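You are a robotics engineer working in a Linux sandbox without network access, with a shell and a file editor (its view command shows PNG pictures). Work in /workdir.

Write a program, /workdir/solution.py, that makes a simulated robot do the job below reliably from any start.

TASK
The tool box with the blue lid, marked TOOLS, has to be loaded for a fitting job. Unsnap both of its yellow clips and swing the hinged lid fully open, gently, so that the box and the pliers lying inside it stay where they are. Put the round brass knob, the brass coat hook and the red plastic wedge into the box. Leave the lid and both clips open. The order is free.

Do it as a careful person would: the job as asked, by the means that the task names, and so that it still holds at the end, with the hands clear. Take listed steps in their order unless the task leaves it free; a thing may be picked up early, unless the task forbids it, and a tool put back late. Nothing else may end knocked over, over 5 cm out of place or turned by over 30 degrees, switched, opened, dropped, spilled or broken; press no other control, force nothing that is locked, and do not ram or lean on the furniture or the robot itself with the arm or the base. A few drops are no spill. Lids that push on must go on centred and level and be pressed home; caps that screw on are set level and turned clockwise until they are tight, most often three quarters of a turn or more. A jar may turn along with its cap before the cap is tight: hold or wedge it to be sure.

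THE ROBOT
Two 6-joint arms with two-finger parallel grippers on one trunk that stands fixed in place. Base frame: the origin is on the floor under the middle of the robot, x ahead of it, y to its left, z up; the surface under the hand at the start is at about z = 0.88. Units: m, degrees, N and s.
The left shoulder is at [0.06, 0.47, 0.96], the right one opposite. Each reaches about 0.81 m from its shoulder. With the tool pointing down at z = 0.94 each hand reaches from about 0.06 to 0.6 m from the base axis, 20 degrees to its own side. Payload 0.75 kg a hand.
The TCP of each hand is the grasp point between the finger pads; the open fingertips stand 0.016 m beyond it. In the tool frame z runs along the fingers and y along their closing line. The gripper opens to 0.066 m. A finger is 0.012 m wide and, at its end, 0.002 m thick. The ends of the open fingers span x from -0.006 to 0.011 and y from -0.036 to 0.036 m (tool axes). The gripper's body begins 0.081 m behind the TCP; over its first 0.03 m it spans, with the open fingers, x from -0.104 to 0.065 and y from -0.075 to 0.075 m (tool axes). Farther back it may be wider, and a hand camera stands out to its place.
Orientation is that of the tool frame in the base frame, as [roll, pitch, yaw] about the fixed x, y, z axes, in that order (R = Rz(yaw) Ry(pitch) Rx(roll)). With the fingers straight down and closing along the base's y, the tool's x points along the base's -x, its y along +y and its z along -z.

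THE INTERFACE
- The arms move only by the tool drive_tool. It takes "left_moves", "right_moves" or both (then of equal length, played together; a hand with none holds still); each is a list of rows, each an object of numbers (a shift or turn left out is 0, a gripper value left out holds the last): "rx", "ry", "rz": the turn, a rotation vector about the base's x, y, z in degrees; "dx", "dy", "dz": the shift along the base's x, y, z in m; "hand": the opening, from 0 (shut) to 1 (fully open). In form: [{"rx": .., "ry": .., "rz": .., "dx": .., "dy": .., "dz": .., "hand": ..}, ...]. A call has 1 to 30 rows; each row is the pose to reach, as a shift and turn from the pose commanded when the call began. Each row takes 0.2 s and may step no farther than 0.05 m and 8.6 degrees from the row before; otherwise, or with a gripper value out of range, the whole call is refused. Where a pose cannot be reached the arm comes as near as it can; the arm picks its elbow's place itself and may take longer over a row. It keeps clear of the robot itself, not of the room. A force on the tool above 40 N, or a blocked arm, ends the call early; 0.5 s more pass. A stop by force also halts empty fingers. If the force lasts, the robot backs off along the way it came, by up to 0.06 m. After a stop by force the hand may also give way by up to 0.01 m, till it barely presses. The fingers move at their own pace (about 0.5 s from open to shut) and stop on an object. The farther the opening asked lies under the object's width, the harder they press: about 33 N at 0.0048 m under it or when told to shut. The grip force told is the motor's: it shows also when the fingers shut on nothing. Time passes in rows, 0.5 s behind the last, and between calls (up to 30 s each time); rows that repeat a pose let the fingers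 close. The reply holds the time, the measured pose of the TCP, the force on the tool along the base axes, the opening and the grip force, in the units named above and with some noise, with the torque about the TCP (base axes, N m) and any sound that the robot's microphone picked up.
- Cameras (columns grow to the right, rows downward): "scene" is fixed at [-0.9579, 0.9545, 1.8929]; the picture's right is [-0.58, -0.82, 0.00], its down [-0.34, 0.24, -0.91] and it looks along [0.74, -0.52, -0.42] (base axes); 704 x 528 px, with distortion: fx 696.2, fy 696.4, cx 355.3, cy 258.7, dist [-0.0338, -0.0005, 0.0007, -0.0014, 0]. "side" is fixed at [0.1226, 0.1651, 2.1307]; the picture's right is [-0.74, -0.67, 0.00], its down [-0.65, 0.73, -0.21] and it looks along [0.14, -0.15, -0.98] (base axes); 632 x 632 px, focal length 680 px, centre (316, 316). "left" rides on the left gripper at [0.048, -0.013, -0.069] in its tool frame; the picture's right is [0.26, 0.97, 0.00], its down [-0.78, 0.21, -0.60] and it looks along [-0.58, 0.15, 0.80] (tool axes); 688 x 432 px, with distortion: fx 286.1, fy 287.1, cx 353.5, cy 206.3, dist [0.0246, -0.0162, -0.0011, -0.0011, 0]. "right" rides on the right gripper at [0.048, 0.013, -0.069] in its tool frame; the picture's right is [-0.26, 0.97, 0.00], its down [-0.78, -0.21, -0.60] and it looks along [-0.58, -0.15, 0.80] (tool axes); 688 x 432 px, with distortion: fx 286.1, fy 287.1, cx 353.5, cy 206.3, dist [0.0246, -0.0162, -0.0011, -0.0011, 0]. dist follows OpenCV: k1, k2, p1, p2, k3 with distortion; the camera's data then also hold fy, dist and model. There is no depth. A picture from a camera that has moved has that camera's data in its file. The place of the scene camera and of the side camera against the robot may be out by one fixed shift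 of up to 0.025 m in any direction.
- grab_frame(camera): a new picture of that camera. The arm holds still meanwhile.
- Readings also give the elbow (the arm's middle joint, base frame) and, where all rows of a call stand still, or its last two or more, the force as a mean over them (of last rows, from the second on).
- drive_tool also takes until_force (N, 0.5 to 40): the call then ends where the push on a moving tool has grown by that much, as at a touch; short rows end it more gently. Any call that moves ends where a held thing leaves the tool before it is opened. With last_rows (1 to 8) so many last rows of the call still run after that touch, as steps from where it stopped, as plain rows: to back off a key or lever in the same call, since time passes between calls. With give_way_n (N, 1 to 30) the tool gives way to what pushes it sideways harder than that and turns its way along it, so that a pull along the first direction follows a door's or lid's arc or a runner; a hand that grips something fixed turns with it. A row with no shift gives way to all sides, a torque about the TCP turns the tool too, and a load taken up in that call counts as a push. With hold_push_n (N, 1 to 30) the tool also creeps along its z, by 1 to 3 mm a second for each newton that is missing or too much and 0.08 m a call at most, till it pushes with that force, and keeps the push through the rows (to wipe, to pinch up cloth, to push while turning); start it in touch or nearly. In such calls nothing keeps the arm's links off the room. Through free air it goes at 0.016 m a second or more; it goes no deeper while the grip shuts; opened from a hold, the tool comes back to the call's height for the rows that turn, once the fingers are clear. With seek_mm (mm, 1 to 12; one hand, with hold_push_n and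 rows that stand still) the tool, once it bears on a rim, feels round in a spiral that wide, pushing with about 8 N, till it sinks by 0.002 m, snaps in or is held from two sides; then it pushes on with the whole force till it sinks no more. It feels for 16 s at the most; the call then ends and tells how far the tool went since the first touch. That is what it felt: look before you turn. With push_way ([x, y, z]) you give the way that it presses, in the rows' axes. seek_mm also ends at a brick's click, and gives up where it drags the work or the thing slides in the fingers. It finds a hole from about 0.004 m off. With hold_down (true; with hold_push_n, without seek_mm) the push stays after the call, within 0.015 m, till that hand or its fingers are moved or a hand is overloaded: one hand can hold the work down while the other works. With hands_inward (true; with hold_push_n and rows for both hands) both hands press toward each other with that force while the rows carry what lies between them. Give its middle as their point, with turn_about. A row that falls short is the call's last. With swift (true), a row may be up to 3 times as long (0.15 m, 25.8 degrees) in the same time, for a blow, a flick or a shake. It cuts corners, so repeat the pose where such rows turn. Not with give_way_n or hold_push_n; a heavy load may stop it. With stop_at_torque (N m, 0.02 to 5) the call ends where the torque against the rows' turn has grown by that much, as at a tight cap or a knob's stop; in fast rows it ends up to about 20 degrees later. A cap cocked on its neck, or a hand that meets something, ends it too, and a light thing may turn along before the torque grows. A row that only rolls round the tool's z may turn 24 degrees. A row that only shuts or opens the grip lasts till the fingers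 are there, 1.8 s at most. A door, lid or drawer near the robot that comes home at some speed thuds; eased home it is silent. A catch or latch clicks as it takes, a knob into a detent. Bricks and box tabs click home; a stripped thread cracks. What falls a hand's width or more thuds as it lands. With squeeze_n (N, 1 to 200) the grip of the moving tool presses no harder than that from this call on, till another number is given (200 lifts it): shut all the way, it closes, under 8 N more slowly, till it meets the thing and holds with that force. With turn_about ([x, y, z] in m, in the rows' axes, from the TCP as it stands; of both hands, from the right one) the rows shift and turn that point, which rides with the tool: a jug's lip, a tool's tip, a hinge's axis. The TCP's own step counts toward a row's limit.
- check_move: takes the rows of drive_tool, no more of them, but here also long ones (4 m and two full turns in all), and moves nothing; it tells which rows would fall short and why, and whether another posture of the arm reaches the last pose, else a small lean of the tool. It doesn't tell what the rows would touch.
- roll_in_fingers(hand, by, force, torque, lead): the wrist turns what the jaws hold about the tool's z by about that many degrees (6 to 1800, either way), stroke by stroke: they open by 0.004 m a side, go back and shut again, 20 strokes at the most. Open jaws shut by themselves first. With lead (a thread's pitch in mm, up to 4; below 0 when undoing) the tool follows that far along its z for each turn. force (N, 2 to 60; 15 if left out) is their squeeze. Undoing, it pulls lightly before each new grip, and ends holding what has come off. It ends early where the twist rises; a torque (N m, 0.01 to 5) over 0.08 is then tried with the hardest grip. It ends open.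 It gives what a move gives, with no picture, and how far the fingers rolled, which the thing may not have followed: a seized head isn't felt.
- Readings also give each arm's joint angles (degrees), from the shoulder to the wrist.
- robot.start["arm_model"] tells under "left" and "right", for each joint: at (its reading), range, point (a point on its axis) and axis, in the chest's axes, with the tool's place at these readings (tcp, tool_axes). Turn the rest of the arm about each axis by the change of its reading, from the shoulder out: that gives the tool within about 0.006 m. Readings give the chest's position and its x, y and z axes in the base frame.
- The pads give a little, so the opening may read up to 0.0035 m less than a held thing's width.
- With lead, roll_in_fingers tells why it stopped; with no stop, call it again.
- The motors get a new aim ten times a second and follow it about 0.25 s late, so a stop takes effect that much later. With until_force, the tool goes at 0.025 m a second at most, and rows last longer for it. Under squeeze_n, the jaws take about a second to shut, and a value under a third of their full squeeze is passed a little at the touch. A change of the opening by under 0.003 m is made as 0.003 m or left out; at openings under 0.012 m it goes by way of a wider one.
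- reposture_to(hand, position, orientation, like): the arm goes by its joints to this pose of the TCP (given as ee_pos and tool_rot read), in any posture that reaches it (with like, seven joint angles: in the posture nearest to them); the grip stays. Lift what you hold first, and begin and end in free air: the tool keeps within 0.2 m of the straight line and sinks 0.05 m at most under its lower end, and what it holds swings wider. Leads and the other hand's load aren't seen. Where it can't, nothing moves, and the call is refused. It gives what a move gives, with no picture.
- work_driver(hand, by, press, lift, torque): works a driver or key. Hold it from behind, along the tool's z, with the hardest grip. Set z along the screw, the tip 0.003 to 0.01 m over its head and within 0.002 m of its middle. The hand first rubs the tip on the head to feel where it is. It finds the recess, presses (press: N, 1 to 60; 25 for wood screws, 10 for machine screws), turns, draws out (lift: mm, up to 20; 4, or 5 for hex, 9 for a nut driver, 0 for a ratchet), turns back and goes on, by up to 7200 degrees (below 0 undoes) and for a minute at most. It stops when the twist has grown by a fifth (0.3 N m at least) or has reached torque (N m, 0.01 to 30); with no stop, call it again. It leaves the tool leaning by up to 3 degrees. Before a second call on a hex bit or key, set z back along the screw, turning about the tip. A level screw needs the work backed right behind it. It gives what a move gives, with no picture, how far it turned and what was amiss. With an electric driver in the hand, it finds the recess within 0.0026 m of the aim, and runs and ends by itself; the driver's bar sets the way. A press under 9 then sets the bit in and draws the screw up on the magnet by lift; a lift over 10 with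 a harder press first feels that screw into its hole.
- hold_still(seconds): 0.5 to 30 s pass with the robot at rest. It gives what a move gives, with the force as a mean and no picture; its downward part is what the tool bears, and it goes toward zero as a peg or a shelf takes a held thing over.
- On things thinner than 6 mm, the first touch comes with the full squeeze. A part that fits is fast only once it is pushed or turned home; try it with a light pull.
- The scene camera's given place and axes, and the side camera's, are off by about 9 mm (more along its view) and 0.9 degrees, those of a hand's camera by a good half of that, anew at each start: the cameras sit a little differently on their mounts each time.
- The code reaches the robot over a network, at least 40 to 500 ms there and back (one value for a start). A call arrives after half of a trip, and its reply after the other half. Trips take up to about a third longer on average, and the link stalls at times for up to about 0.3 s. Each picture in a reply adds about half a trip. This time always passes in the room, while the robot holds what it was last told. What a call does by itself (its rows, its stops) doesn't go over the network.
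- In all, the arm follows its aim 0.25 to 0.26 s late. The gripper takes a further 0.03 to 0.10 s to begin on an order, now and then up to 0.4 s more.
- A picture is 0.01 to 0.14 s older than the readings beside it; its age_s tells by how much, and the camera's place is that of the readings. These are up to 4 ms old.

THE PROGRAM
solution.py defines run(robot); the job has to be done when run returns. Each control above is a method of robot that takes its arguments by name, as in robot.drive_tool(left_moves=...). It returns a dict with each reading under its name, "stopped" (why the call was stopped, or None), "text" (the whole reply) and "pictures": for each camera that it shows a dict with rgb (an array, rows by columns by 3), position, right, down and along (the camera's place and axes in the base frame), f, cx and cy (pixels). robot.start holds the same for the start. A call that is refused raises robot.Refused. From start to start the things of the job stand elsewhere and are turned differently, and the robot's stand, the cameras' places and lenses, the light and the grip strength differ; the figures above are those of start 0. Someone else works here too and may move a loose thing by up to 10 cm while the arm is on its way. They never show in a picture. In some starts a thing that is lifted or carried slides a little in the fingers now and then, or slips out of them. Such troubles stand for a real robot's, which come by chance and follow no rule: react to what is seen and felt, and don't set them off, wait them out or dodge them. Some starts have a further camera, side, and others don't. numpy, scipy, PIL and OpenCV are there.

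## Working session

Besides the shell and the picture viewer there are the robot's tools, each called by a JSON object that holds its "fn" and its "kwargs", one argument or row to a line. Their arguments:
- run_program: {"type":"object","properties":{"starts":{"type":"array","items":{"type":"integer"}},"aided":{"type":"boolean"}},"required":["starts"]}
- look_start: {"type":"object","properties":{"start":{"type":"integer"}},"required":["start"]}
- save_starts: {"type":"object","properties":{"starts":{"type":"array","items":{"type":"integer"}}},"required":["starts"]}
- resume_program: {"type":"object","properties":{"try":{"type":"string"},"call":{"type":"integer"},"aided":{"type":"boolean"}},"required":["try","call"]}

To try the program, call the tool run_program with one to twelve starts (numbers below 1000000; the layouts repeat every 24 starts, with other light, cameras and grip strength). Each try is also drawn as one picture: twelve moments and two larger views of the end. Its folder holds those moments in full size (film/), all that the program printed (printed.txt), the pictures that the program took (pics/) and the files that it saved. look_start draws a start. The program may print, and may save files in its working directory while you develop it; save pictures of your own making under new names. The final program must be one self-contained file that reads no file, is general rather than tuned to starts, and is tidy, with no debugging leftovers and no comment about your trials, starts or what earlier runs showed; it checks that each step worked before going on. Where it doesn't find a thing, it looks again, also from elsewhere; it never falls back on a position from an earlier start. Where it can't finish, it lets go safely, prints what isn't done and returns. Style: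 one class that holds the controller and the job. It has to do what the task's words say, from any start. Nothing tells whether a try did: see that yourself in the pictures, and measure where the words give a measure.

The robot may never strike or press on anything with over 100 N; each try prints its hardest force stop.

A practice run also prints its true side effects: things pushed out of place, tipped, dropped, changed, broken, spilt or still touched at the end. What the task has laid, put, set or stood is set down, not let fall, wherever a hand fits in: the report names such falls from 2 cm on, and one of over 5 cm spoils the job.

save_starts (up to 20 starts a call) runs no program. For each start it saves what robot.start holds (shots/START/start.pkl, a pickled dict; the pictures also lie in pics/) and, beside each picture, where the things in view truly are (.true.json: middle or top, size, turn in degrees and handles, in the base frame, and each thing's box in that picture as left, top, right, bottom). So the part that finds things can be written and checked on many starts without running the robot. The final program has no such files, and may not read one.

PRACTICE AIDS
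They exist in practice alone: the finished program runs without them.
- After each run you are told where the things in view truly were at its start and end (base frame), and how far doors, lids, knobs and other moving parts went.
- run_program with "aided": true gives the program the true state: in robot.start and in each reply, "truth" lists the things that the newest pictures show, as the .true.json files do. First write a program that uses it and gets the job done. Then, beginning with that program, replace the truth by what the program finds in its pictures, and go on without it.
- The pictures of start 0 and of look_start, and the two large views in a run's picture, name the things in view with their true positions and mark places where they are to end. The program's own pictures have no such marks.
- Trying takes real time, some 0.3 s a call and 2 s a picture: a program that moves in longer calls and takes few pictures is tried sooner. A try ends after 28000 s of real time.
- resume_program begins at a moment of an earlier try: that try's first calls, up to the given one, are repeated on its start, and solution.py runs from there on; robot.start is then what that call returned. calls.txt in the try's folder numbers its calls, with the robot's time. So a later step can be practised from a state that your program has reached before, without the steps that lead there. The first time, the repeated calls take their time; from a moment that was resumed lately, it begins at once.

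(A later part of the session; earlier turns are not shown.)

```bash
cd /workdir && cat src/c_cal.py src/d_see.py
```

```text
    # ---------------------------------------------------------------- cameras

    def view(self, hand):
        """A picture of a hand camera, freed of distortion, with the camera's nominal place on the tool."""
        picture = self.robot.grab_frame(camera=hand)["pictures"][hand]
        lens = np.array([[picture["f"], 0, picture["cx"]], [0, picture.get("fy", picture["f"]), picture["cy"]], Z])
        rgb = np.ascontiguousarray(picture["rgb"], np.uint8)
        maps = cv2.initUndistortRectifyMap(lens, np.array(picture.get("dist", [0.0] * 5)), None, lens,
                                           rgb.shape[1::-1], cv2.CV_32FC1)
        motors = self.motors(hand)
        tcp, axes = self.forward(hand, motors)[:2]
        return {"hand": hand, "motors": motors, "lens": lens, "opening": self.width(hand),
                "rgb": cv2.remap(rgb, *maps, cv2.INTER_CUBIC, borderMode=cv2.BORDER_REPLICATE),
                "mount": (picture["position"] - tcp) @ axes,
                "mount axes": axes.T @ frame(np.array(picture["along"]), np.array(picture["right"]))}

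    def camera(self, view, error=None):
        """The true place and axes of the camera that took a view."""
        error = self.error[view["hand"]] if error is None else error
        tcp, axes = self.forward(view["hand"], view["motors"] + error[:6])[:2]
        return (tcp + axes @ (view["mount"] + error[6:9]),
                axes @ Rotation.from_rotvec(error[9:]).as_matrix() @ view["mount axes"])

    @staticmethod
    def matches(views):
        """Features that two views share: the views' numbers and the two rays in camera axes."""
        sift, features, shared = cv2.SIFT_create(900, contrastThreshold=0.02), [], []
        for view in views:
            grey = cv2.cvtColor(view["rgb"], cv2.COLOR_RGB2GRAY)
            bright = cv2.medianBlur(grey, 9) > 0.35 * np.percentile(grey, 95)
            points, looks = sift.detectAndCompute(grey, cv2.erode(bright.astype(np.uint8), np.ones((7, 7))))
            if len(points) > 20:
                pixels = np.array([(*point.pt, 1) for point in points]) - [0.25, 0.25, 0]
                features.append((unit(pixels @ np.linalg.inv(view["lens"]).T), np.sqrt(looks / looks.sum(1)[:, None])))
            else:
                features.append(None)
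        for i, j in itertools.combinations([k for k, found in enumerate(features) if found], 2):
            unlike = 1 - features[i][1] @ features[j][1].T
            best, two = unlike.argmin(1), np.partition(unlike, 1, axis=1)[:, :2]
            good = (unlike.argmin(0)[best] == np.arange(len(best))) & (two[:, 0] < 0.6 * two[:, 1])
            shared.append(np.c_[np.tile([i, j], (good.sum(), 1)), features[i][0][good], features[j][0][best[good]]])
        shared = np.vstack(shared)
        return shared[:, :2].astype(int).T, shared[:, 2:].reshape(-1, 2, 3).transpose(1, 0, 2)

    def calibrate(self, views):
        """Finds each arm's errors, such that shared features' rays meet, and the drawers; tells whether it did."""
        pairs, rays = self.matches(views)
        spread = np.tile(ERROR_SPREAD, 2)

        def meet(scaled):
            errors = dict(zip(HANDS, (scaled * spread).reshape(2, 12)))
            places, axes = map(np.array, zip(*(self.camera(view, errors[view["hand"]]) for view in views)))
            (a, b), base = apply(axes[pairs], rays), places[pairs[1]] - places[pairs[0]]
            normal = np.cross(a, b)
            miss = (normal * base).sum(1) / np.sqrt((np.cross(a, base) ** 2 + np.cross(b, base) ** 2).sum(1) + 1e-9)
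            depths = [(np.cross(base, ray) * normal).sum(1) / ((normal ** 2).sum(1) + 1e-9) for ray in (b, a)]
            return miss, np.array(depths), places[pairs[0]] + depths[0][:, None] * a

        scaled = np.zeros(24)
        for tolerance in np.geomspace(3 * DEG, 0.07 * DEG, 22):
            miss, depths, points = meet(scaled)
            near = (depths.min(0) > 0.1) & (depths.max(0) < 1.0) & (points[:, 2] > BENCH - 0.1)
            weight = near / (tolerance * (1 + (miss / (2 * tolerance)) ** 2)) * 0.4
            slope = np.array([meet(scaled + 1e-4 * e)[0] - miss for e in np.eye(24)]).T / 1e-4 * weight[:, None]
            scaled -= np.linalg.solve(slope.T @ slope + np.eye(24), slope.T @ (miss * weight) + scaled)
        self.error = dict(zip(HANDS, (scaled * spread).reshape(2, 12)))
        good = near & (abs(miss) < 3 * tolerance)
        self.wall = np.median(points[good & (points[:, 2] > BENCH + 0.02), 0]) - HANDLE_DEPTH
        return good.sum() > 400

    def survey(self, scatter):
        """Looks round with both hands, from postures that stray from the usual ones by up to that angle."""
        views = [self.view(hand) for hand in HANDS]
        for posture in SURVEY + self.random.uniform(-scatter, scatter, SURVEY.shape):
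            self.drive({hand: [posture * MIRROR[hand]] for hand in HANDS}, FULL_OPENING)
            views += [self.view(hand) for hand in HANDS]
        self.drive({hand: [REST] for hand in HANDS})
        return views

    def look(self, target, way, distance, hands=None):
        """A view of a point, along about that way and from that far or somewhat more; None if no arm gets one."""
        for hand in hands or sorted(HANDS, key=lambda hand: abs(self.shoulder[hand][1] - target[1])):
            ways, far = unit(unit(way) + self.random.normal(0, 0.25, (2000, 3))), self.random.uniform(0, 0.14, 2000)
            axes = frame(ways, self.random.normal(size=(2000, 3)))
            tcps = target - (distance + far)[:, None] * (axes @ [-0.15, 0, 1])
            postures, eyes = self.inverse(hand, tcps, axes), tcps + axes @ [0.048, 0, -0.069]
            sight = eyes[:, None] + (target - eyes)[:, None] * np.linspace(0, 0.88, 24)[:, None]
            effort = np.linalg.norm(postures - self.posture(hand), axis=1)
            cost = 3 * np.arccos(ways @ unit(way)) + 15 * far + 0.4 * effort
            usable = np.flatnonzero(self.slack(postures) > 4 * DEG)
            usable = usable[self.clearance(hand, postures[usable], self.room_blocks() + self.box_blocks()) > 0.03]
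            usable = usable[distance_to(self.box_blocks(), sight[usable]).min(1) > 0.01]
            if len(usable):
                self.travel(hand, postures[usable[cost[usable].argmin()]])
                return self.view(hand)
        return None

    # ---------------------------------------------------------------- seeing

    def silhouette(self, view, parts):
        """The pixels that convex parts cover in a view."""
        if "place" not in view:
            view["place"], axes = self.camera(view)
            view["projection"] = axes @ view["lens"].T
        mask = np.zeros(view["rgb"].shape[:2], np.uint8)
        for part in parts:
            points = (part - view["place"]) @ view["projection"]
            ahead = points[:, 2] > 0.01
            if not ahead.all():
                front, back = points[ahead, None], points[~ahead]
                cut = front + (back - front) * (front[..., 2:] - 0.01) / (front - back)[..., 2:]
                points = np.vstack([points[ahead], cut.reshape(-1, 3)])
            if len(points):
                outline = cv2.convexHull((16 * points[:, :2] / points[:, 2:]).astype(np.int32))
                cv2.fillConvexPoly(mask, outline, 1, shift=4)
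        return mask

    def fingers(self, view):
        tcp, axes = self.forward(view["hand"], view["motors"] + self.error[view["hand"]][:6])[:2]
        finger = np.vstack([grid((-0.009, 0.013), (-0.003, 0.005), (TIP + 0.003,)),
                            grid((-0.009, 0.022), (-0.003, 0.051), (-0.075,))]) + Y * view["opening"] / 2
        return [tcp + finger * [1, side, 1] @ axes.T for side in (1, -1)]

    def drawer_fronts(self):
        return grid((self.wall + 0.02, 3), (-3, 3), (BENCH, 3))

    @staticmethod
    def chroma(view):
        red, green, blue = np.moveaxis(np.log(cv2.GaussianBlur(view["rgb"].astype(np.float32), (0, 0), 0.8) + 8), -1, 0)
        return np.dstack([red - green, blue - green])

    def balance(self, views):
        """Takes each camera's white from the labels of the drawers."""
        labels = grid((self.wall,), (-0.6, 0.4), (BENCH + 0.05, BENCH + 0.45))
        for hand in HANDS:
            samples = []
            for view in (view for view in views if view["hand"] == hand):
                dimmest = view["rgb"].min(2)
                shown = (self.silhouette(view, [labels]) > 0) & (view["rgb"].max(2) < 250)
                samples.append(self.chroma(view)[shown & (dimmest > 0.6 * np.percentile(dimmest, 99))])
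            self.white[hand] = np.median(np.vstack(samples), axis=0)

    def evidence(self, views, colour, screens=()):
        """For each view, how each pixel speaks for (1) or against (-1) a colour; 0 where something hides it."""
        maps = []
        for view in views:
            chroma = self.chroma(view) - self.white[view["hand"]]
            tests = [(chroma @ np.float32(weights) - threshold) / soft for *weights, threshold, soft in COLOURS[colour]]
            hidden = self.silhouette(view, [*screens, *self.fingers(view)])
            maps.append((view, np.clip(np.min(tests, axis=0), -1, 1) * (1 - hidden)))
        return maps

    def tally(self, maps, parts):
        """Over the parts' silhouettes: the sum of the evidence and the count of pixels that give any."""
        total = count = 0.0
        for view, evidence in maps:
            mask = self.silhouette(view, parts)
            left, top, width, height = cv2.boundingRect(mask)
            covered = evidence[top:top + height, left:left + width] * mask[top:top + height, left:left + width]
            total, count = total + covered.sum(), count + np.count_nonzero(covered)
        return total, count

    def agreement(self, maps, parts, least=60):
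        """From -1 to 1: how well the pixels under the parts have their colour; near 0 if too few show."""
        total, count = self.tally(maps, parts)
        return total / max(count, least)

    @staticmethod
    def peaks(maps, height, size, count):
        """The places on a level where the views agree best on a patch of about that size."""
        xs, ys = np.arange(0.15, 0.75, 0.004), np.arange(-1.0, 0.8, 0.004)
        points = np.dstack([*np.meshgrid(xs, ys, indexing="ij"), np.full((len(xs), len(ys)), height)])
        total, seen = np.zeros((2, len(xs), len(ys)), np.float32)
        for view, evidence in maps:
            pixels = ((points - view["place"]) @ view["projection"]).astype(np.float32)
            pixels = np.where(pixels[..., 2:] > 0.01, pixels[..., :2] / np.maximum(pixels[..., 2:], 0.01), -9)
            level = cv2.dilate(cv2.remap(evidence, pixels, None, cv2.INTER_LINEAR), np.ones((3, 3)))
            total, seen = total + level, seen + (level != 0)
        patches = cv2.GaussianBlur(np.maximum(total / (seen + 0.5), 0), (0, 0), size / 0.012)
        tops = np.argwhere((patches == cv2.dilate(patches, np.ones((11, 11)))) & (patches > 0.02))
        return [points[i, j, :2] for i, j in sorted(tops, key=lambda top: -patches[tuple(top)])[:count]]

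    @staticmethod
    def climb(merit, start, steps, rounds=4):
        """A pattern search for the best values near the start."""
        best, value = np.array(start, float), merit(start)
        for moves in (np.diag(steps) / 2 ** k for k in range(rounds)):
            for _ in range(8):
                before = value
                for move in (*moves, *-moves):
                    tried = merit(best + move)
                    if tried > value:
                        best, value = best + move, tried
                if value == before:
                    break
        return best, value

    def lid_parts(self, angle, box=None):
        origin, axes = self.lid_frame(angle, box)
        return [origin + corners(part) @ axes.T for part in LID]

    def clip_parts(self, side, angle, box=None):
        origin, axes = self.box_frame(box)
        return [origin + (CLIP_PIVOT * [1, side, 1] + corners(part) @ turn(0, side * angle)) @ axes.T for part in CLIP]

    def find_box(self, views, side=None):
        """Places the box by its lid and clips, and reads the clip on that side; tells whether the views agree."""
        blue, yellow = self.evidence(views, "blue"), self.evidence(views, "yellow")
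        starts = [self.box] if self.sightings else [(*spot, 0) for spot in self.peaks(blue, BENCH + HEIGHT, 0.2, 2)]
        clips = dict(self.clips)

        def clip_parts(box):
            return [part for key in ([side] if side else clips) for part in self.clip_parts(key, clips[key], box)]

        def merit(box):
            return self.tally(blue, self.lid_parts(self.lid, box))[0] + 2 * self.tally(yellow, clip_parts(box))[0]

        for box in starts:
            for _ in range(2):
                if side:
                    clips[side] = self.best_angle(yellow, lambda angle: self.clip_parts(side, angle, box))
                box = self.climb(merit, box, [0.016, 0.016, 4 * DEG], 6)[0]
            if (self.agreement(blue, self.lid_parts(self.lid, box)) > 0.6
                    and self.agreement(yellow, clip_parts(box), 600) > (0.3 if side else -0.3)):
                self.box, self.clips = box, clips
                self.sightings = [box] + [old for old in self.sightings if np.linalg.norm((old - box)[:2]) < 0.015]
                return True
        return False

    def best_angle(self, maps, parts):
        return max(np.arange(0, 105) * DEG, key=lambda angle: self.tally(maps, parts(angle))[0])

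    def find_cups(self, views):
        self.cups = []
        for colour in ("blue", "yellow"):
            maps = self.evidence(views, colour, self.screens())
            for place in self.peaks(maps, BENCH + 0.05, 0.1, 2):
                place = self.climb(lambda at: self.tally(maps, [CUP[0] + [*at, BENCH]])[0], place, [0.016, 0.016])[0]
                if self.agreement(maps, [CUP[0] + [*place, BENCH]], 1) > -0.3:
                    self.cups.append(place)
                    break

    def screens(self):
        """Whatever hides the bench or the floor of the box."""
        return ([self.drawer_fronts()] + [corners(cuboid, 0.004) for cuboid in self.box_blocks()]
                + [CUP[0] * 1.2 + [*place, BENCH - 0.006] for place in self.cups])

    def in_box(self, place):
        origin, axes = self.box_frame()
        x, y = (place[:2] - origin[:2]) @ axes[:2, :2]
        return abs(x) < HALF_DEPTH and abs(y) < HALF_LENGTH

    def thing_frame(self, place):
        return np.array([*place[:2], BENCH + WALL * self.in_box(place)]), turn(2, place[2])

    def thing_parts(self, name, rest, place):
        origin, axes = self.thing_frame(np.asarray(place))
        return [origin + part @ axes.T for part in THINGS[name][1][rest][0]]

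    def thing_blocks(self, name):
        rest, place = self.found[name]
        return [block(part.min(0), part.max(0), *self.thing_frame(place)) for part in THINGS[name][1][rest][0]]

    def bulk(self, name):
        """Points over the upper and lower face of the cuboid round a thing, in its own frame."""
        points = np.vstack(THINGS[name][1][self.found[name][0]][0])
        return points.min(0) + grid(np.linspace(0, 1, 7), np.linspace(0, 1, 4), (0, 1)) * np.ptp(points, axis=0)

    def fit_thing(self, maps, name, spot):
        """How much a thing can explain near a spot, with its way of lying and its place."""
        fits = []
        for rest, (parts, _) in enumerate(THINGS[name][1]):
            def merit(place):
                return self.tally(maps, self.thing_parts(name, rest, place))[0]

            middle = np.mean([part.mean(0) for part in parts], axis=0)
            rough = [self.climb(merit, (*(spot - (turn(2, yaw) @ middle)[:2]), yaw), [0.01, 0.01, 12 * DEG], 2)
                     for yaw in np.arange(0, 360, 24) * DEG]
            starts = [start for start, _ in sorted(rough, key=lambda fit: -fit[1])[:4]]
            for start in (*starts, starts[0] + [0, 0, np.pi]):
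                place, value = self.climb(merit, start, [0.002, 0.002, 3 * DEG], 3)
                fits.append((value * (0.92 if rest else 1), name, rest, place))
        return max(fits, key=lambda fit: fit[0])

    def shows(self, maps, name, rest, place, share, agreement):
        """Whether a view shows that share of a thing at a place, from near enough and with that agreement."""
        (view, evidence), parts = maps[0], self.thing_parts(name, rest, place)
        points = (np.vstack(parts) - view["place"]) @ view["projection"]
        pixels = points[:, :2] / np.maximum(points[:, 2:], 0.01)
        framed = ((pixels > 0) & (pixels < evidence.shape[::-1])).all(1).mean()
        total, count = self.tally(maps, parts)
        return (points[:, 2].max() < 0.42 and framed * count > share * self.silhouette(view, parts).sum()
                and total > (0.1 if self.in_box(place) else agreement) * count)

    def thing_evidence(self, views, name):
        others = [cuboid for other in self.found if other != name for cuboid in self.thing_blocks(other)]
        return self.evidence(views, THINGS[name][0], self.screens() + [corners(cuboid, 0.004) for cuboid in others])

    def recognise(self, view, name):
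        """Notes what a view clearly shows of a thing's colour; returns the spots that it leaves unclear."""
        maps, unclear = self.thing_evidence([view], name), []
        for spot in self.peaks(maps, BENCH + 0.008, 0.04, 3):
            if name not in self.found:
                fits = [self.fit_thing(maps, other, spot) for other in THINGS if THINGS[other][0] == THINGS[name][0]
                        and (other == name or other not in self.found or not self.in_box(self.found[other][1]))]
                _, best, rest, place = max(fits, key=lambda fit: fit[0])
                if self.shows(maps, best, rest, place, share=0.8, agreement=0.55):
                    self.found[best] = rest, place
                else:
                    unclear.append(spot)
        return unclear

    def track(self, hand, name):
        """Corrects a thing's place from a new view; tells whether it is still about where it was."""
        maps, (rest, before) = self.thing_evidence([self.view(hand)], name), self.found[name]
        steps = [0.003, 0.003, 0 if THINGS[name][1][rest][1][5] else 3 * DEG]
        place = self.climb(lambda at: self.tally(maps, self.thing_parts(name, rest, at))[0], before, steps)[0]
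        if not self.shows(maps, name, rest, place, share=0.4, agreement=0.3):
            return False
        self.found[name] = rest, place
        return np.linalg.norm((place - before) * [1, 1, 0.06]) < 0.015

    def locate(self, name, spots=()):
        """Finds a thing: where it was last, at the given spots, or else anywhere on the bench or in the box."""
        spots = [*([self.found.pop(name)[1][:2]] if name in self.found else []), *spots]
        wider = [*grid(self.wall - np.array([0.26, 0.09]), np.arange(-0.75, 0.6, 0.16)),
                 *(self.box[:2] + grid((0.02,), (-0.12, 0, 0.12)))]
        wider.sort(key=lambda spot: np.linalg.norm(spot - [*spots, self.box[:2]][0]))
        tried = []
        while spots or wider:
            spot, distance = (spots.pop(0), 0.1) if spots else (wider.pop(0), 0.22)
            if distance < 0.2:
                if sum(np.linalg.norm(spot - earlier) < 0.03 for earlier in tried) > 1 or len(tried) > 12:
                    continue
                tried.append(spot)
            view = self.look(np.r_[spot, BENCH + 0.012], -Z, distance)
            if view:
                spots += self.recognise(view, name)
            if name in self.found:
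                return
        raise RuntimeError(f"the {name} was not found")
```

```bash
cd /workdir && cat src/e_plan.py; cat dev/rec2.py; ls runs | tail -30
```

```text
    # ---------------------------------------------------------------- planning

    def strain(self, hand, name, tcps, tools, opening):
        """The price of paths, on which a thing is handled, for coming near the joint limits or anything else."""
        paths, blocks = self.inverse(hand, tcps, tools), self.room_blocks(without=name) + self.box_blocks()
        cost = price((8 * DEG - self.slack(paths).min(1)) / (6.5 * DEG), abs(np.diff(paths, axis=1)).max((1, 2)))
        usable = cost < BARRED + 4
        gap = self.clearance(hand, paths[usable].reshape(-1, 6), blocks, opening, tips_down=True)
        cost[usable] += price((0.022 - gap.reshape(-1, paths.shape[1]).min(1)) / 0.016)
        return cost + 3 * BARRED * ~usable

    def holds(self, hand, name, place=None, press=False):
        """The ways to grasp a thing, or to press on it, the cheapest first; TCP and tool axes are in its frame."""
        rest, place = self.found[name][0], self.found[name][1] if place is None else place
        x, y, height, tips, width, is_round, top = THINGS[name][1][rest][1]
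        if press:
            height, tips, width = top, top, 0.0
        spin, tilt = DEG * grid(range(0, 360, 20 if is_round or press else 180), range(-50, 51, 5)).T
        tools = turn(2, spin) @ turn(1, tilt) @ DOWN
        depth = (height - tips - 0.006 * abs(np.sin(tilt))) / np.cos(tilt)
        tcps = [x, y, height] + (depth - TIP)[:, None] * tools[..., 2]
        origin, axes = self.thing_frame(place)
        points = origin + (tcps[:, None] - tools[:, None, :, 2] * [[0], [APPROACH]]) @ axes.T
        cost = self.strain(hand, name, points, (axes @ tools)[:, None], 0 if press else FULL_OPENING) + 0.3 * abs(tilt)
        loads = (self.bulk(name) - tcps[:, None]) @ tools
        return [{"price": cost[i], "hand": hand, "tilt": tilt[i], "tcp": tcps[i], "axes": tools[i], "width": width,
                 "load": loads[i]} for i in np.argsort(cost) if cost[i] < BARRED]

    def landing(self, name, holds):
        """The best of the holds for setting a thing down on a free spot in the box, with the way up from there."""
        if not holds:
            return {"price": 9 * BARRED}
        hand, width, (origin, axes) = holds[0]["hand"], holds[0]["width"], self.box_frame()
        blocks, middle = self.room_blocks(without=name) + self.box_blocks(), self.bulk(name)[:, 2].mean()
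        prices, tilts, loads = (np.array([hold[key] for hold in holds]) for key in ("price", "tilt", "load"))
        # What is sought: the palm's place in the box, the tool's turn, and its lean on the way up.
        lowest = np.array([-0.025, -0.14, -2 * np.pi, -25 * DEG, -20 * DEG, 0])
        highest = np.array([0.025, 0.14, 2 * np.pi, 25 * DEG, 20 * DEG, 40 * DEG])

        def rate(chosen, values):
            x, y, yaw, pitch, roll, lean = values.T
            tool = turn(2, yaw) @ turn(0, roll) @ turn(1, tilts[chosen] + pitch) @ DOWN
            heights = (loads[chosen] @ flip(tool))[..., 2]
            tips = tool[:, 2] @ grid((-0.006, 0.006), (-width / 2, width / 2), (TIP,)).T
            hang = np.minimum(heights.min(1), tips.min(1))
            tcp = origin + np.c_[x, y, WALL + 0.002 - hang] @ axes.T + tool @ [0.02, 0, 0.11] * [1, 1, 0]
            rise = np.linspace(0, HEIGHT + 0.03, 5)[:, None]
            tcps = tcp[:, None] + rise * (tool[..., 2] / tool[:, 2:, 2])[:, None]
            leaning = unit(np.cross(Z, self.shoulder[hand] - tcp)) * lean[:, None]
            leaning = leaning[:, None] * [[0], [0], [0], [0.5], [1]]
            tools = Rotation.from_rotvec(leaning.reshape(-1, 3)).as_matrix().reshape(-1, 5, 3, 3) @ tool[:, None]
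            cost = prices[chosen] + self.strain(hand, name, tcps, tools, width + 2 * RELEASE)
            usable = cost < 3 * BARRED
            points = tcps[usable, :, None] + loads[chosen][usable, None] @ flip(tools[usable])
            points[:, 0, :, 2] = BENCH + 2 * WALL
            across, along, up = np.moveaxis(abs((points - origin) @ axes), -1, 0)
            inside = np.maximum(np.minimum(HALF_DEPTH - across, HALF_LENGTH - along) - WALL, up - HEIGHT).min((1, 2))
            cost[usable] += price((0.018 - inside) / 0.012, (0.015 - distance_to(blocks, points).min((1, 2))) / 0.013)
            drop = heights.mean(1) - hang - middle
            return cost + price(drop / 0.016, pitch ** 2 / 0.3, roll ** 2 / 0.2, lean / 2), tcps, tools

        odds = np.exp(prices.min() - prices)
        chosen = self.random.choice(len(holds), 5000, p=odds / odds.sum())
        values = self.random.uniform(lowest, highest, (5000, 6))
        for spread in np.geomspace(0.15, 0.01, 10):
            ranked = np.argsort(rate(chosen, values)[0])
            kinds = np.round(values[ranked, 2] % (2 * np.pi) / 0.3) + 100 * np.round(values[ranked, 1] / 0.1)
            best = ranked[np.sort(np.unique(kinds, return_index=True)[1])][:int(160 * spread) + 1]
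            copies = np.tile(best, 700 // len(best))
            varied = np.arange(len(copies)) >= len(best)
            noise = self.random.normal(0, spread, (len(copies), 6)) * [0.06, 0.12, 2, 1.3, 1, 1.4]
            chosen, values = chosen[copies], np.clip(values[copies] + varied[:, None] * noise, lowest, highest)
            swap = varied & (self.random.random(len(chosen)) < 0.4)
            wanted = tilts[chosen[swap]] + self.random.normal(0, 2 * spread, swap.sum())
            chosen[swap] = (prices + 20 * abs(tilts - wanted[:, None])).argmin(1)
        cost, tcps, tools = rate(chosen, values)
        best = cost.argmin()
        return {"price": cost[best], "hold": holds[chosen[best]], "tcps": tcps[best], "axes": tools[best]}

    def shifts(self, name, handover):
        """Sweeps (x, y, yaw) of a thing to spots round it or round the handover spot that are free and safe."""
        place = self.found[name][1]
        ends = np.vstack([self.random.normal(place, [0.08, 0.08, 50 * DEG], (150, 3)),
                          self.random.normal([*handover, place[2]], [0.012, 0.04, 70 * DEG], (200, 3))])
        ends[:, 0], ends[::4, 2] = np.maximum(ends[:, 0], handover[0]), place[2]
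        sweeps = np.linspace(np.broadcast_to(place, ends.shape), ends, 7, axis=1)
        points = (sweeps * [1, 1, 0] + Z * BENCH)[:, :, None] + self.bulk(name) @ flip(turn(2, sweeps[..., 2]))
        gaps = distance_to(self.room_blocks(without=name) + self.box_blocks(), points).min(2)
        on_bench = abs(ends[:, 1] - self.box[1]) <= max(abs(place[1] - self.box[1]), 0.45)
        return sweeps[on_bench & (gaps.min(1) >= min(gaps[0, 0] - 0.001, 0.008)) & (gaps[:, -1] > 0.015)]

    def shifting(self, name):
        """The best way to bring a thing to a handier place on the bench, carried or drawn by the fingertips."""
        place = self.found[name][1]
        # Both hands reach the handover spot, beside the box and as near the bench's edge as a thing may be set.
        handover = np.array([self.wall - BENCH_DEPTH + 0.045, self.box[1] + np.copysign(0.29, place[1] - self.box[1])])
        sweeps, moves = self.shifts(name, handover), {}
        origins, axes = sweeps * [1, 1, 0] + Z * BENCH, turn(2, sweeps[..., 2])
        length, spun = np.linalg.norm((sweeps[:, -1] - place)[:, :2], axis=1), sweeps[:, -1, 2] != place[2]
        for hand, press in itertools.product(HANDS, (False, True)):
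            for hold in self.holds(hand, name, press=press)[:12]:
                tcps, tools = origins + axes @ hold["tcp"], (axes @ hold["axes"])[:, [*range(7), -1]]
                tcps = np.concatenate([tcps, tcps[:, -1:] - APPROACH * tools[:, -1:, :, 2]], axis=1)
                cost = hold["price"] + self.strain(hand, name, tcps, tools, hold["width"] + 2 * RELEASE) + 4 * length
                for i, *move in zip(itertools.count(), cost + press * (2 + BARRED * spun), tcps, tools):
                    if move[0] < moves.get(i, {"price": BARRED})["price"]:
                        moves[i] = dict(zip(("price", "tcps", "axes"), move), hold=hold, end=sweeps[i, -1])
        # A move that only brings the thing nearer to the handover spot is the last resort.
        plans = [dict(move, price=BARRED / 2 + move["price"] + 50 * np.linalg.norm(move["end"][:2] - handover))
                 for move in moves.values()]
        for taker in HANDS:
            onward = [(move, holds) for move in moves.values() if (holds := self.holds(taker, name, move["end"]))]
            onward.sort(key=lambda pair: pair[0]["price"] + 3 * pair[1][0]["price"])
            for move, holds in onward[:2]:
                plans.append(dict(move, price=move["price"] + self.landing(name, holds)["price"]))
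        return min(plans, key=lambda plan: plan["price"], default={"price": 9 * BARRED})


import pickle,time,traceback
np.set_printoptions(precision=4, suppress=True, linewidth=200)
NM={'wedge':'levelling wedge','coat hook':'coat hook','knob':'cabinet knob','pliers':'pliers'}
class Dev(ToolBoxJob):
    def __init__(s,robot):
        ToolBoxJob.__init__(s,robot); s.nv=0; s.tags=['']; s.truth={}; s.note(robot.start); s.f=open('log.txt','w'); s.report=None; s.calls=0
    def log(s,*a): print('%6.1f'%s.state['time_s'],*a,file=s.f,flush=True)
    def note(s,r):
        for t in r.get('truth',[]):
            o=s.truth.get(t['name']); s.truth[t['name']]=t
            if o and hasattr(s,'f') and t['name'] in(*NM.values(),'tool box','parts cup','screw cup') and np.linalg.norm(np.subtract(o['centre'],t['centre']))>0.006: s.log('MOVED',t['name'],o['centre'],t['centre'],'tilt',t.get('tilt'))
    def shows(s,maps,name,rest,place,**k):
        t,c=s.tally(maps,s.thing_parts(name,rest,place)); s.report=name,rest,round(float(t/max(c,1)),2),int(c); return ToolBoxJob.shows(s,maps,name,rest,place,**k)
    def view(s,hand):
        rb=s.robot
        class P:
            def grab_frame(_,**k): r=rb.grab_frame(**k); s.note(r); return r
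        s.robot=P()
        try: v=ToolBoxJob.view(s,hand)
        finally: s.robot=rb
        d={k:x for k,x in v.items() if k in('hand','motors','lens','opening','mount','mount axes')}
        d.update(png=cv2.imencode('.png',v['rgb'])[1],tag=s.tags[-1],truth={k:t for k,t in s.truth.items() if 'drawer' not in k},error=s.error,wall=s.wall,box=s.box,lid=s.lid,clips=dict(s.clips),time=s.state['time_s'],cups=s.cups,found=dict(s.found),white=s.white)
        pickle.dump(d,open(f'view{s.nv:03d}.pkl','wb'))
        if s.nv>19: s.log('      view',s.nv,hand[0])
        s.nv+=1
        return v
    def drive(s,paths,opening=None,**o):
        try: ToolBoxJob.drive(s,paths,opening,**o)
        finally:
            extra=[x for x in s.state['text'].split('\n') if x and not x.startswith(('left','right','chest','time'))]
            for h in paths:
                if s.nv>19:
                    p=s.pose(h)[0]; w=s.forward(h,s.target[h]-s.trim[h])[0]
                    s.log('      mv',h[0],s.tags[-1],p,'err',((p-w)*1000).round(1),'F',s.state[h+'_force'],'w',s.width(h),'q',(s.posture(h)/DEG).round().astype(int).tolist(),extra or '')
    def state_line(s):
        out=[]; T=s.truth
        def df(a,n): t=T[n]; d=np.array(a)-[*t['centre'][:2],(t['yaw']+90*(n=='tool box'))*DEG]; return np.r_[d[:2]*1000,(d[2]/DEG+180)%360-180].round(0).astype(int).tolist()
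        if s.box is not None: out+=['box',s.box.round(3),df(s.box,'tool box') if 'tool box' in T else '']
        out+=['ang',[round(a/DEG) for a in(s.clips[1],s.clips[-1],s.lid)],[T['tool box '+n]['now'] for n in('left latch','right latch','lid') if 'tool box '+n in T]]
        for n,(r,p) in s.found.items(): out+=[n[:4],r,p[:2].round(3),df(p,NM[n]) if NM[n] in T else '']
        return ' '.join(map(str,out))
def wrap(name):
    f=getattr(ToolBoxJob,name)
    def g(s,*a,**k):
        s.tags.append(name); t=time.process_time(); lab=[x for x in a if isinstance(x,(str,int))]
        try: r=f(s,*a,**k)
        except Exception as e: s.log(name,lab,'RAISED',repr(e)); s.tags.pop(); raise
        s.tags.pop()
        if isinstance(r,dict) and 'price' in r:
            if 'hold' in r: s.log(name,lab,'price %.2f'%r['price'],r['hold']['hand'],'hold %.2f tilt %d w %.3f'%(r['hold']['price'],round(r['hold']['tilt']/DEG),r['hold']['width']),r['tcps'][0].round(3) if name=='landing' else r['end'],'%.1fs'%(time.process_time()-t))
        elif name=='find_box': s.log('   find_box',lab,r,s.box.round(4) if s.box is not None else None)
        elif name in('track','recognise','find_box','calibrate'): s.log('  ',name,lab,r if name!='recognise' else len(r),str(s.report).replace('np.float32','').replace('np.float64',''),s.state_line() if name=='track' else '')
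        else: s.log(name,lab,r if isinstance(r,(bool,np.bool_)) else '',s.state_line())
        return r
    setattr(Dev,name,g)
for n in 'calibrate get_bearings find_box recognise track locate inspect_clip inspect_box inspect_lid open_clip open_lid landing shifting take shift put_in let_go stow'.split(): wrap(n)
def run(robot):
    s=Dev(robot)
    try: s.run()
    except Exception: print(traceback.format_exc()[-700:])
    s.log('END',s.state_line())
019_start47
020_start1000
020_start123456
020_start2003
020_start31337
020_start4242
020_start500015
020_start77
020_start999998
021_start104
021_start129
021_start157
021_start187
021_start213
021_start238
021_start242
021_start268
021_start294
021_start58
021_start73
021_start99
022_start309
022_start315
022_start319
022_start324
022_start332
022_start351
023_start10
023_start324
023_start34
```

```bash
cd /workdir && cp -r src src_024 && sed -i '1i\\' src/b_arm.py && cat src/*.py > solution.py && python3 -m py_compile solution.py && awk 'length>120{print FILENAME": "FNR}' solution.py; grep -n -B4 -A2 "^class ToolBoxJob" solution.py; tail -8 solution.py; wc -l solution.py
python3 - <<'E'
import ast,builtins
src=open('/workdir/solution.py').read(); t=ast.parse(src)
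names={n.id for n in ast.walk(t) if isinstance(n,ast.Name) and isinstance(n.ctx,ast.Load)}
attrs={n.attr for n in ast.walk(t) if isinstance(n,ast.Attribute)}
for n in t.body:
    if isinstance(n,ast.Assign):
        for x in ast.walk(n.targets[0]):
            if isinstance(x,ast.Name) and x.id not in names: print('unused const',x.id)
    if isinstance(n,ast.FunctionDef) and n.name not in names: print('unused fn',n.name)
    if isinstance(n,ast.ClassDef):
        for m in n.body:
            if isinstance(m,ast.FunctionDef) and m.name not in attrs: print('unused method',m.name)
E
```

```text
161-COLOURS = {"blue": [(-1, 1, 0.35, 0.15)], "red": [(1, 0.5, 0.45, 0.2)],
162-           "yellow": [(-1.4, -1, 0.45, 0.2), (1, 0, 0.0, 0.05)], "brass": [(-1.4, -1, 0.14, 0.07), (1, 0, -0.03, 0.05)]}
163-
164-
165:class ToolBoxJob:
166-    """The controller and the job. A step that cannot be carried out raises RuntimeError."""
167-
                do(f"the {name}", self.stow, name)
        for hand in HANDS:
            self.attempt(f"the {hand} arm", self.park, hand)
        print(f"Not done: {', '.join(undone)}." if undone else "The box is open and loaded.")


def run(robot):
    ToolBoxJob(robot).run()
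1138 solution.py
unused method __init__
unused fn run
```

{"fn": "run_program", "kwargs": {
  "starts": [490,501,483,480,489,493,496,499,485,481,482,484]
}}

```text
start 490: the program ran to its end; ended at 552 s after 219 calls; force stops 0; side effects: none; picture: runs/024_start490/film.png
truly, at the start (base frame, m): tool box left latch middle [0.386, -0.08, 1.006], turned to 0.0 degrees (shut 0.0, open 90.0); tool box right latch middle [0.386, -0.32, 1.006], turned to 0.0 degrees (shut 0.0, open 90.0); tool box lid middle [0.503, -0.2, 1.048], turned to -0.0 degrees (shut 0.0, open 100.0); cabinet knob middle [0.441, -0.534, 0.892], turned -91.0 degrees; tool box middle [0.505, -0.2, 0.96], turned -90.0 degrees; coat hook middle [0.351, 0.111, 0.887], turned 25.0 degrees; levelling wedge middle [0.592, -0.609, 0.887], turned 78.0 degrees; screw cup middle [0.465, 0.36, 0.92], turned -90.0 degrees; large angle bracket middle [0.685, -0.565, 1.102], turned 9.0 degrees; parts cup middle [0.42, -0.76, 0.92], turned -90.0 degrees; large angle bracket middle [0.683, -0.601, 1.102], turned -172.0 degrees; small angle bracket drawer middle [0.717, -0.486, 1.1], slid to 0.0 (shut 0.0, open 0.111); tiny wire connector drawer middle [0.717, 0.374, 1.202], slid to 0.0 (shut 0.0, open 0.111); tiny metric fluted dowel drawer middle [0.717, 0.374, 1.1], slid to 0.0 (shut 0.0, open 0.111); large metric shelf pin middle [0.668, -0.575, 0.959], turned 95.0 degrees; small metric wall anchor drawer middle [0.717, -0.486, 1.034], slid to -0.0 (shut 0.0, open 0.111)
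truly, at the end (base frame, m): tool box left latch middle [0.386, -0.074, 1.0], turned to 90.0 degrees (shut 0.0, open 90.0); tool box right latch middle [0.387, -0.326, 1.0], turned to 90.0 degrees (shut 0.0, open 90.0); tool box lid middle [0.618, -0.199, 1.146], turned to 90.1 degrees (shut 0.0, open 100.0); cabinet knob middle [0.481, -0.327, 0.897], turned 96.0 degrees; tool box middle [0.505, -0.199, 0.96], turned -90.0 degrees; coat hook middle [0.507, -0.065, 0.892], turned 89.0 degrees; levelling wedge middle [0.543, -0.321, 0.892], turned 70.0 degrees; screw cup middle [0.465, 0.36, 0.92], turned -90.0 degrees; large angle bracket middle [0.685, -0.565, 1.102], turned 9.0 degrees; parts cup middle [0.42, -0.76, 0.92], turned -90.0 degrees; large angle bracket middle [0.683, -0.601, 1.102], turned -172.0 degrees; small angle bracket drawer middle [0.717, -0.486, 1.1], slid to 0.0 (shut 0.0, open 0.111); large metric shelf pin middle [0.668, -0.575, 0.959], turned 95.0 degrees; small metric wall anchor drawer middle [0.717, -0.486, 1.034], slid to -0.0 (shut 0.0, open 0.111); large angle bracket drawer middle [0.717, -0.582, 1.1], slid to 0.0 (shut 0.0, open 0.111); tiny wire connector drawer middle [0.717, 0.374, 1.202], slid to 0.0 (shut 0.0, open 0.111)
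truly, parts that move: tool box left latch turns from 0 (shut) to 90 (open) degrees: 0 at the start, 0 to 90 on the way, 90 at the end; tool box right latch turns from 0 (shut) to 90 (open) degrees: 0 at the start, 0 to 90 on the way, 90 at the end; tool box lid turns from 0 (shut) to 100 (open) degrees: -0 at the start, -0 to 90.1 on the way, 90.1 at the end; small angle bracket drawer slides from 0 (shut) to 111 (open) mm: 0 at the start, 0 to 0 on the way, 0 at the end; tiny wire connector drawer slides from 0 (shut) to 111 (open) mm: 0 at the start, 0 to 0 on the way, 0 at the end; tiny metric fluted dowel drawer slides from 0 (shut) to 111 (open) mm: 0 at the start, 0 to 0 on the way, 0 at the end; small metric wall anchor drawer slides from 0 (shut) to 111 (open) mm: -0 at the start, -0 to -0 on the way, -0 at the end; tiny inch hex nut drawer slides from 0 (shut) to 111 (open) mm: 0 at the start, 0 to 0 on the way, 0 at the end
Trying again, as the coat hook was not grasped well.
Trying again, as the knob is no longer where it was.
The box is open and loaded.

start 501: the program ran to its end; ended at 358 s after 182 calls; force stops 0; side effects: none; picture: runs/024_start501/film.png
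truly, at the start (base frame, m): tool box left latch middle [0.291, 0.217, 1.006], turned to 0.0 degrees (shut 0.0, open 90.0); tool box right latch middle [0.291, -0.023, 1.006], turned to 0.0 degrees (shut 0.0, open 90.0); tool box lid middle [0.408, 0.097, 1.048], turned to -0.0 degrees (shut 0.0, open 100.0); cabinet knob middle [0.41, -0.226, 0.892], turned 78.0 degrees; tool box middle [0.41, 0.097, 0.96], turned -90.0 degrees; coat hook middle [0.363, 0.393, 0.887], turned 177.0 degrees; levelling wedge middle [0.549, -0.295, 0.887], turned -10.0 degrees; parts cup middle [0.37, -0.51, 0.92], turned -90.0 degrees; screw cup middle [0.37, 0.657, 0.92], turned -90.0 degrees; large angle bracket middle [0.633, -0.351, 1.102], turned -172.0 degrees; large angle bracket middle [0.635, -0.315, 1.102], turned 9.0 degrees; medium wire connector drawer middle [0.667, 0.432, 1.202], slid to 0.0 (shut 0.0, open 0.111); medium metric fluted dowel drawer middle [0.667, 0.432, 1.1], slid to -0.0 (shut 0.0, open 0.111); small metric wire connector drawer middle [0.667, -0.428, 1.1], slid to 0.0 (shut 0.0, open 0.111); large metric wire connector drawer middle [0.667, -0.524, 1.1], slid to 0.0 (shut 0.0, open 0.111); small wire connector drawer middle [0.667, 0.528, 1.202], slid to 0.0 (shut 0.0, open 0.111)
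truly, at the end (base frame, m): tool box left latch middle [0.292, 0.223, 1.0], turned to 90.0 degrees (shut 0.0, open 90.0); tool box right latch middle [0.292, -0.029, 1.0], turned to 90.0 degrees (shut 0.0, open 90.0); tool box lid middle [0.541, 0.097, 1.143], turned to 100.0 degrees (shut 0.0, open 100.0); cabinet knob middle [0.465, 0.051, 0.897], turned 78.0 degrees; tool box middle [0.411, 0.097, 0.96], turned -90.0 degrees; coat hook middle [0.411, 0.233, 0.892], turned -90.0 degrees; levelling wedge middle [0.46, -0.031, 0.892], turned -88.0 degrees; pliers middle [0.403, 0.096, 0.893], turned -90.0 degrees; parts cup middle [0.37, -0.51, 0.92], turned -90.0 degrees; screw cup middle [0.37, 0.657, 0.92], turned -90.0 degrees; large angle bracket middle [0.635, -0.315, 1.102], turned 9.0 degrees; large angle bracket middle [0.633, -0.351, 1.102], turned -172.0 degrees; medium wire connector drawer middle [0.667, 0.432, 1.202], slid to 0.0 (shut 0.0, open 0.111); small metric wire connector drawer middle [0.667, -0.428, 1.1], slid to 0.0 (shut 0.0, open 0.111); medium metric fluted dowel drawer middle [0.667, 0.432, 1.1], slid to -0.0 (shut 0.0, open 0.111); small wire connector drawer middle [0.667, 0.528, 1.202], slid to 0.0 (shut 0.0, open 0.111)
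truly, parts that move: tool box left latch turns from 0 (shut) to 90 (open) degrees: 0 at the start, 0 to 90 on the way, 90 at the end; tool box right latch turns from 0 (shut) to 90 (open) degrees: 0 at the start, 0 to 90 on the way, 90 at the end; tool box lid turns from 0 (shut) to 100 (open) degrees: -0 at the start, -0 to 100 on the way, 100 at the end; medium wire connector drawer slides from 0 (shut) to 111 (open) mm: 0 at the start, 0 to 0 on the way, 0 at the end; medium metric fluted dowel drawer slides from 0 (shut) to 111 (open) mm: -0 at the start, -0 to -0 on the way, -0 at the end; small metric wire connector drawer slides from 0 (shut) to 111 (open) mm: 0 at the start, 0 to 0 on the way, 0 at the end; large metric wire connector drawer slides from 0 (shut) to 111 (open) mm: 0 at the start, 0 to 0 on the way, 0 at the end; small wire connector drawer slides from 0 (shut) to 111 (open) mm: 0 at the start, 0 to 0 on the way, 0 at the end
The box is open and loaded.

start 483: the program ran to its end; ended at 319 s after 161 calls; force stops 0; side effects: none; picture: runs/024_start483/film.png
truly, at the start (base frame, m): tool box left latch middle [0.252, 0.17, 1.006], turned to 0.0 degrees (shut 0.0, open 90.0); tool box right latch middle [0.252, -0.07, 1.006], turned to 0.0 degrees (shut 0.0, open 90.0); tool box lid middle [0.369, 0.05, 1.048], turned to -0.0 degrees (shut 0.0, open 100.0); cabinet knob middle [0.278, -0.258, 0.892], turned 71.0 degrees; tool box middle [0.371, 0.05, 0.96], turned -90.0 degrees; coat hook middle [0.444, 0.376, 0.887], turned -96.0 degrees; levelling wedge middle [0.536, -0.366, 0.887], turned 155.0 degrees; parts cup middle [0.37, -0.51, 0.92], turned -90.0 degrees; screw cup middle [0.331, 0.61, 0.92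], turned -90.0 degrees; medium door bumper middle [0.619, 0.416, 1.26], turned -100.0 degrees; medium wire connector drawer middle [0.667, 0.432, 1.202], slid to 0.0 (shut 0.0, open 0.111); medium metric fluted dowel drawer middle [0.667, 0.432, 1.1], slid to -0.0 (shut 0.0, open 0.111); small metric wire connector drawer middle [0.667, -0.428, 1.1], slid to 0.0 (shut 0.0, open 0.111); small metric fluted dowel drawer middle [0.667, 0.528, 1.1], slid to 0.0 (shut 0.0, open 0.111); large metric wire connector drawer middle [0.667, -0.524, 1.1], slid to 0.0 (shut 0.0, open 0.111); medium door bumper drawer middle [0.667, 0.432, 1.268], slid to 0.0 (shut 0.0, open 0.111)
truly, at the end (base frame, m): tool box left latch middle [0.253, 0.177, 1.0], turned to 90.0 degrees (shut 0.0, open 90.0); tool box right latch middle [0.252, -0.075, 1.0], turned to 90.0 degrees (shut 0.0, open 90.0); tool box lid middle [0.502, 0.05, 1.143], turned to 100.0 degrees (shut 0.0, open 100.0); cabinet knob middle [0.431, 0.006, 0.897], turned -6.0 degrees; tool box middle [0.371, 0.05, 0.96], turned -90.0 degrees; coat hook middle [0.371, 0.185, 0.892], turned 89.0 degrees; levelling wedge middle [0.378, -0.085, 0.892], turned 160.0 degrees; pliers middle [0.364, 0.049, 0.893], turned -90.0 degrees; parts cup middle [0.37, -0.51, 0.92], turned -90.0 degrees; medium door bumper middle [0.619, 0.416, 1.26], turned -100.0 degrees; medium wire connector drawer middle [0.667, 0.432, 1.202], slid to 0.0 (shut 0.0, open 0.111); small metric wire connector drawer middle [0.667, -0.428, 1.1], slid to 0.0 (shut 0.0, open 0.111); medium metric fluted dowel drawer middle [0.667, 0.432, 1.1], slid to -0.0 (shut 0.0, open 0.111); large metric wire connector drawer middle [0.667, -0.524, 1.1], slid to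 0.0 (shut 0.0, open 0.111); small metric fluted dowel drawer middle [0.667, 0.528, 1.1], slid to 0.0 (shut 0.0, open 0.111); medium door bumper drawer middle [0.667, 0.432, 1.268], slid to 0.0 (shut 0.0, open 0.111)
truly, parts that move: tool box left latch turns from 0 (shut) to 90 (open) degrees: 0 at the start, 0 to 90 on the way, 90 at the end; tool box right latch turns from 0 (shut) to 90 (open) degrees: 0 at the start, 0 to 90 on the way, 90 at the end; tool box lid turns from 0 (shut) to 100 (open) degrees: -0 at the start, -0 to 100 on the way, 100 at the end; medium wire connector drawer slides from 0 (shut) to 111 (open) mm: 0 at the start, 0 to 0 on the way, 0 at the end; medium metric fluted dowel drawer slides from 0 (shut) to 111 (open) mm: -0 at the start, -0 to -0 on the way, -0 at the end; small metric wire connector drawer slides from 0 (shut) to 111 (open) mm: 0 at the start, 0 to 0 on the way, 0 at the end; small metric fluted dowel drawer slides from 0 (shut) to 111 (open) mm: 0 at the start, 0 to 0 on the way, 0 at the end; large metric wire connector drawer slides from 0 (shut) to 111 (open) mm: 0 at the start, 0 to 0 on the way, 0 at the end
The box is open and loaded.

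start 480: the program ran to its end; ended at 308 s after 153 calls; force stops 0; side effects: none; picture: runs/024_start480/film.png
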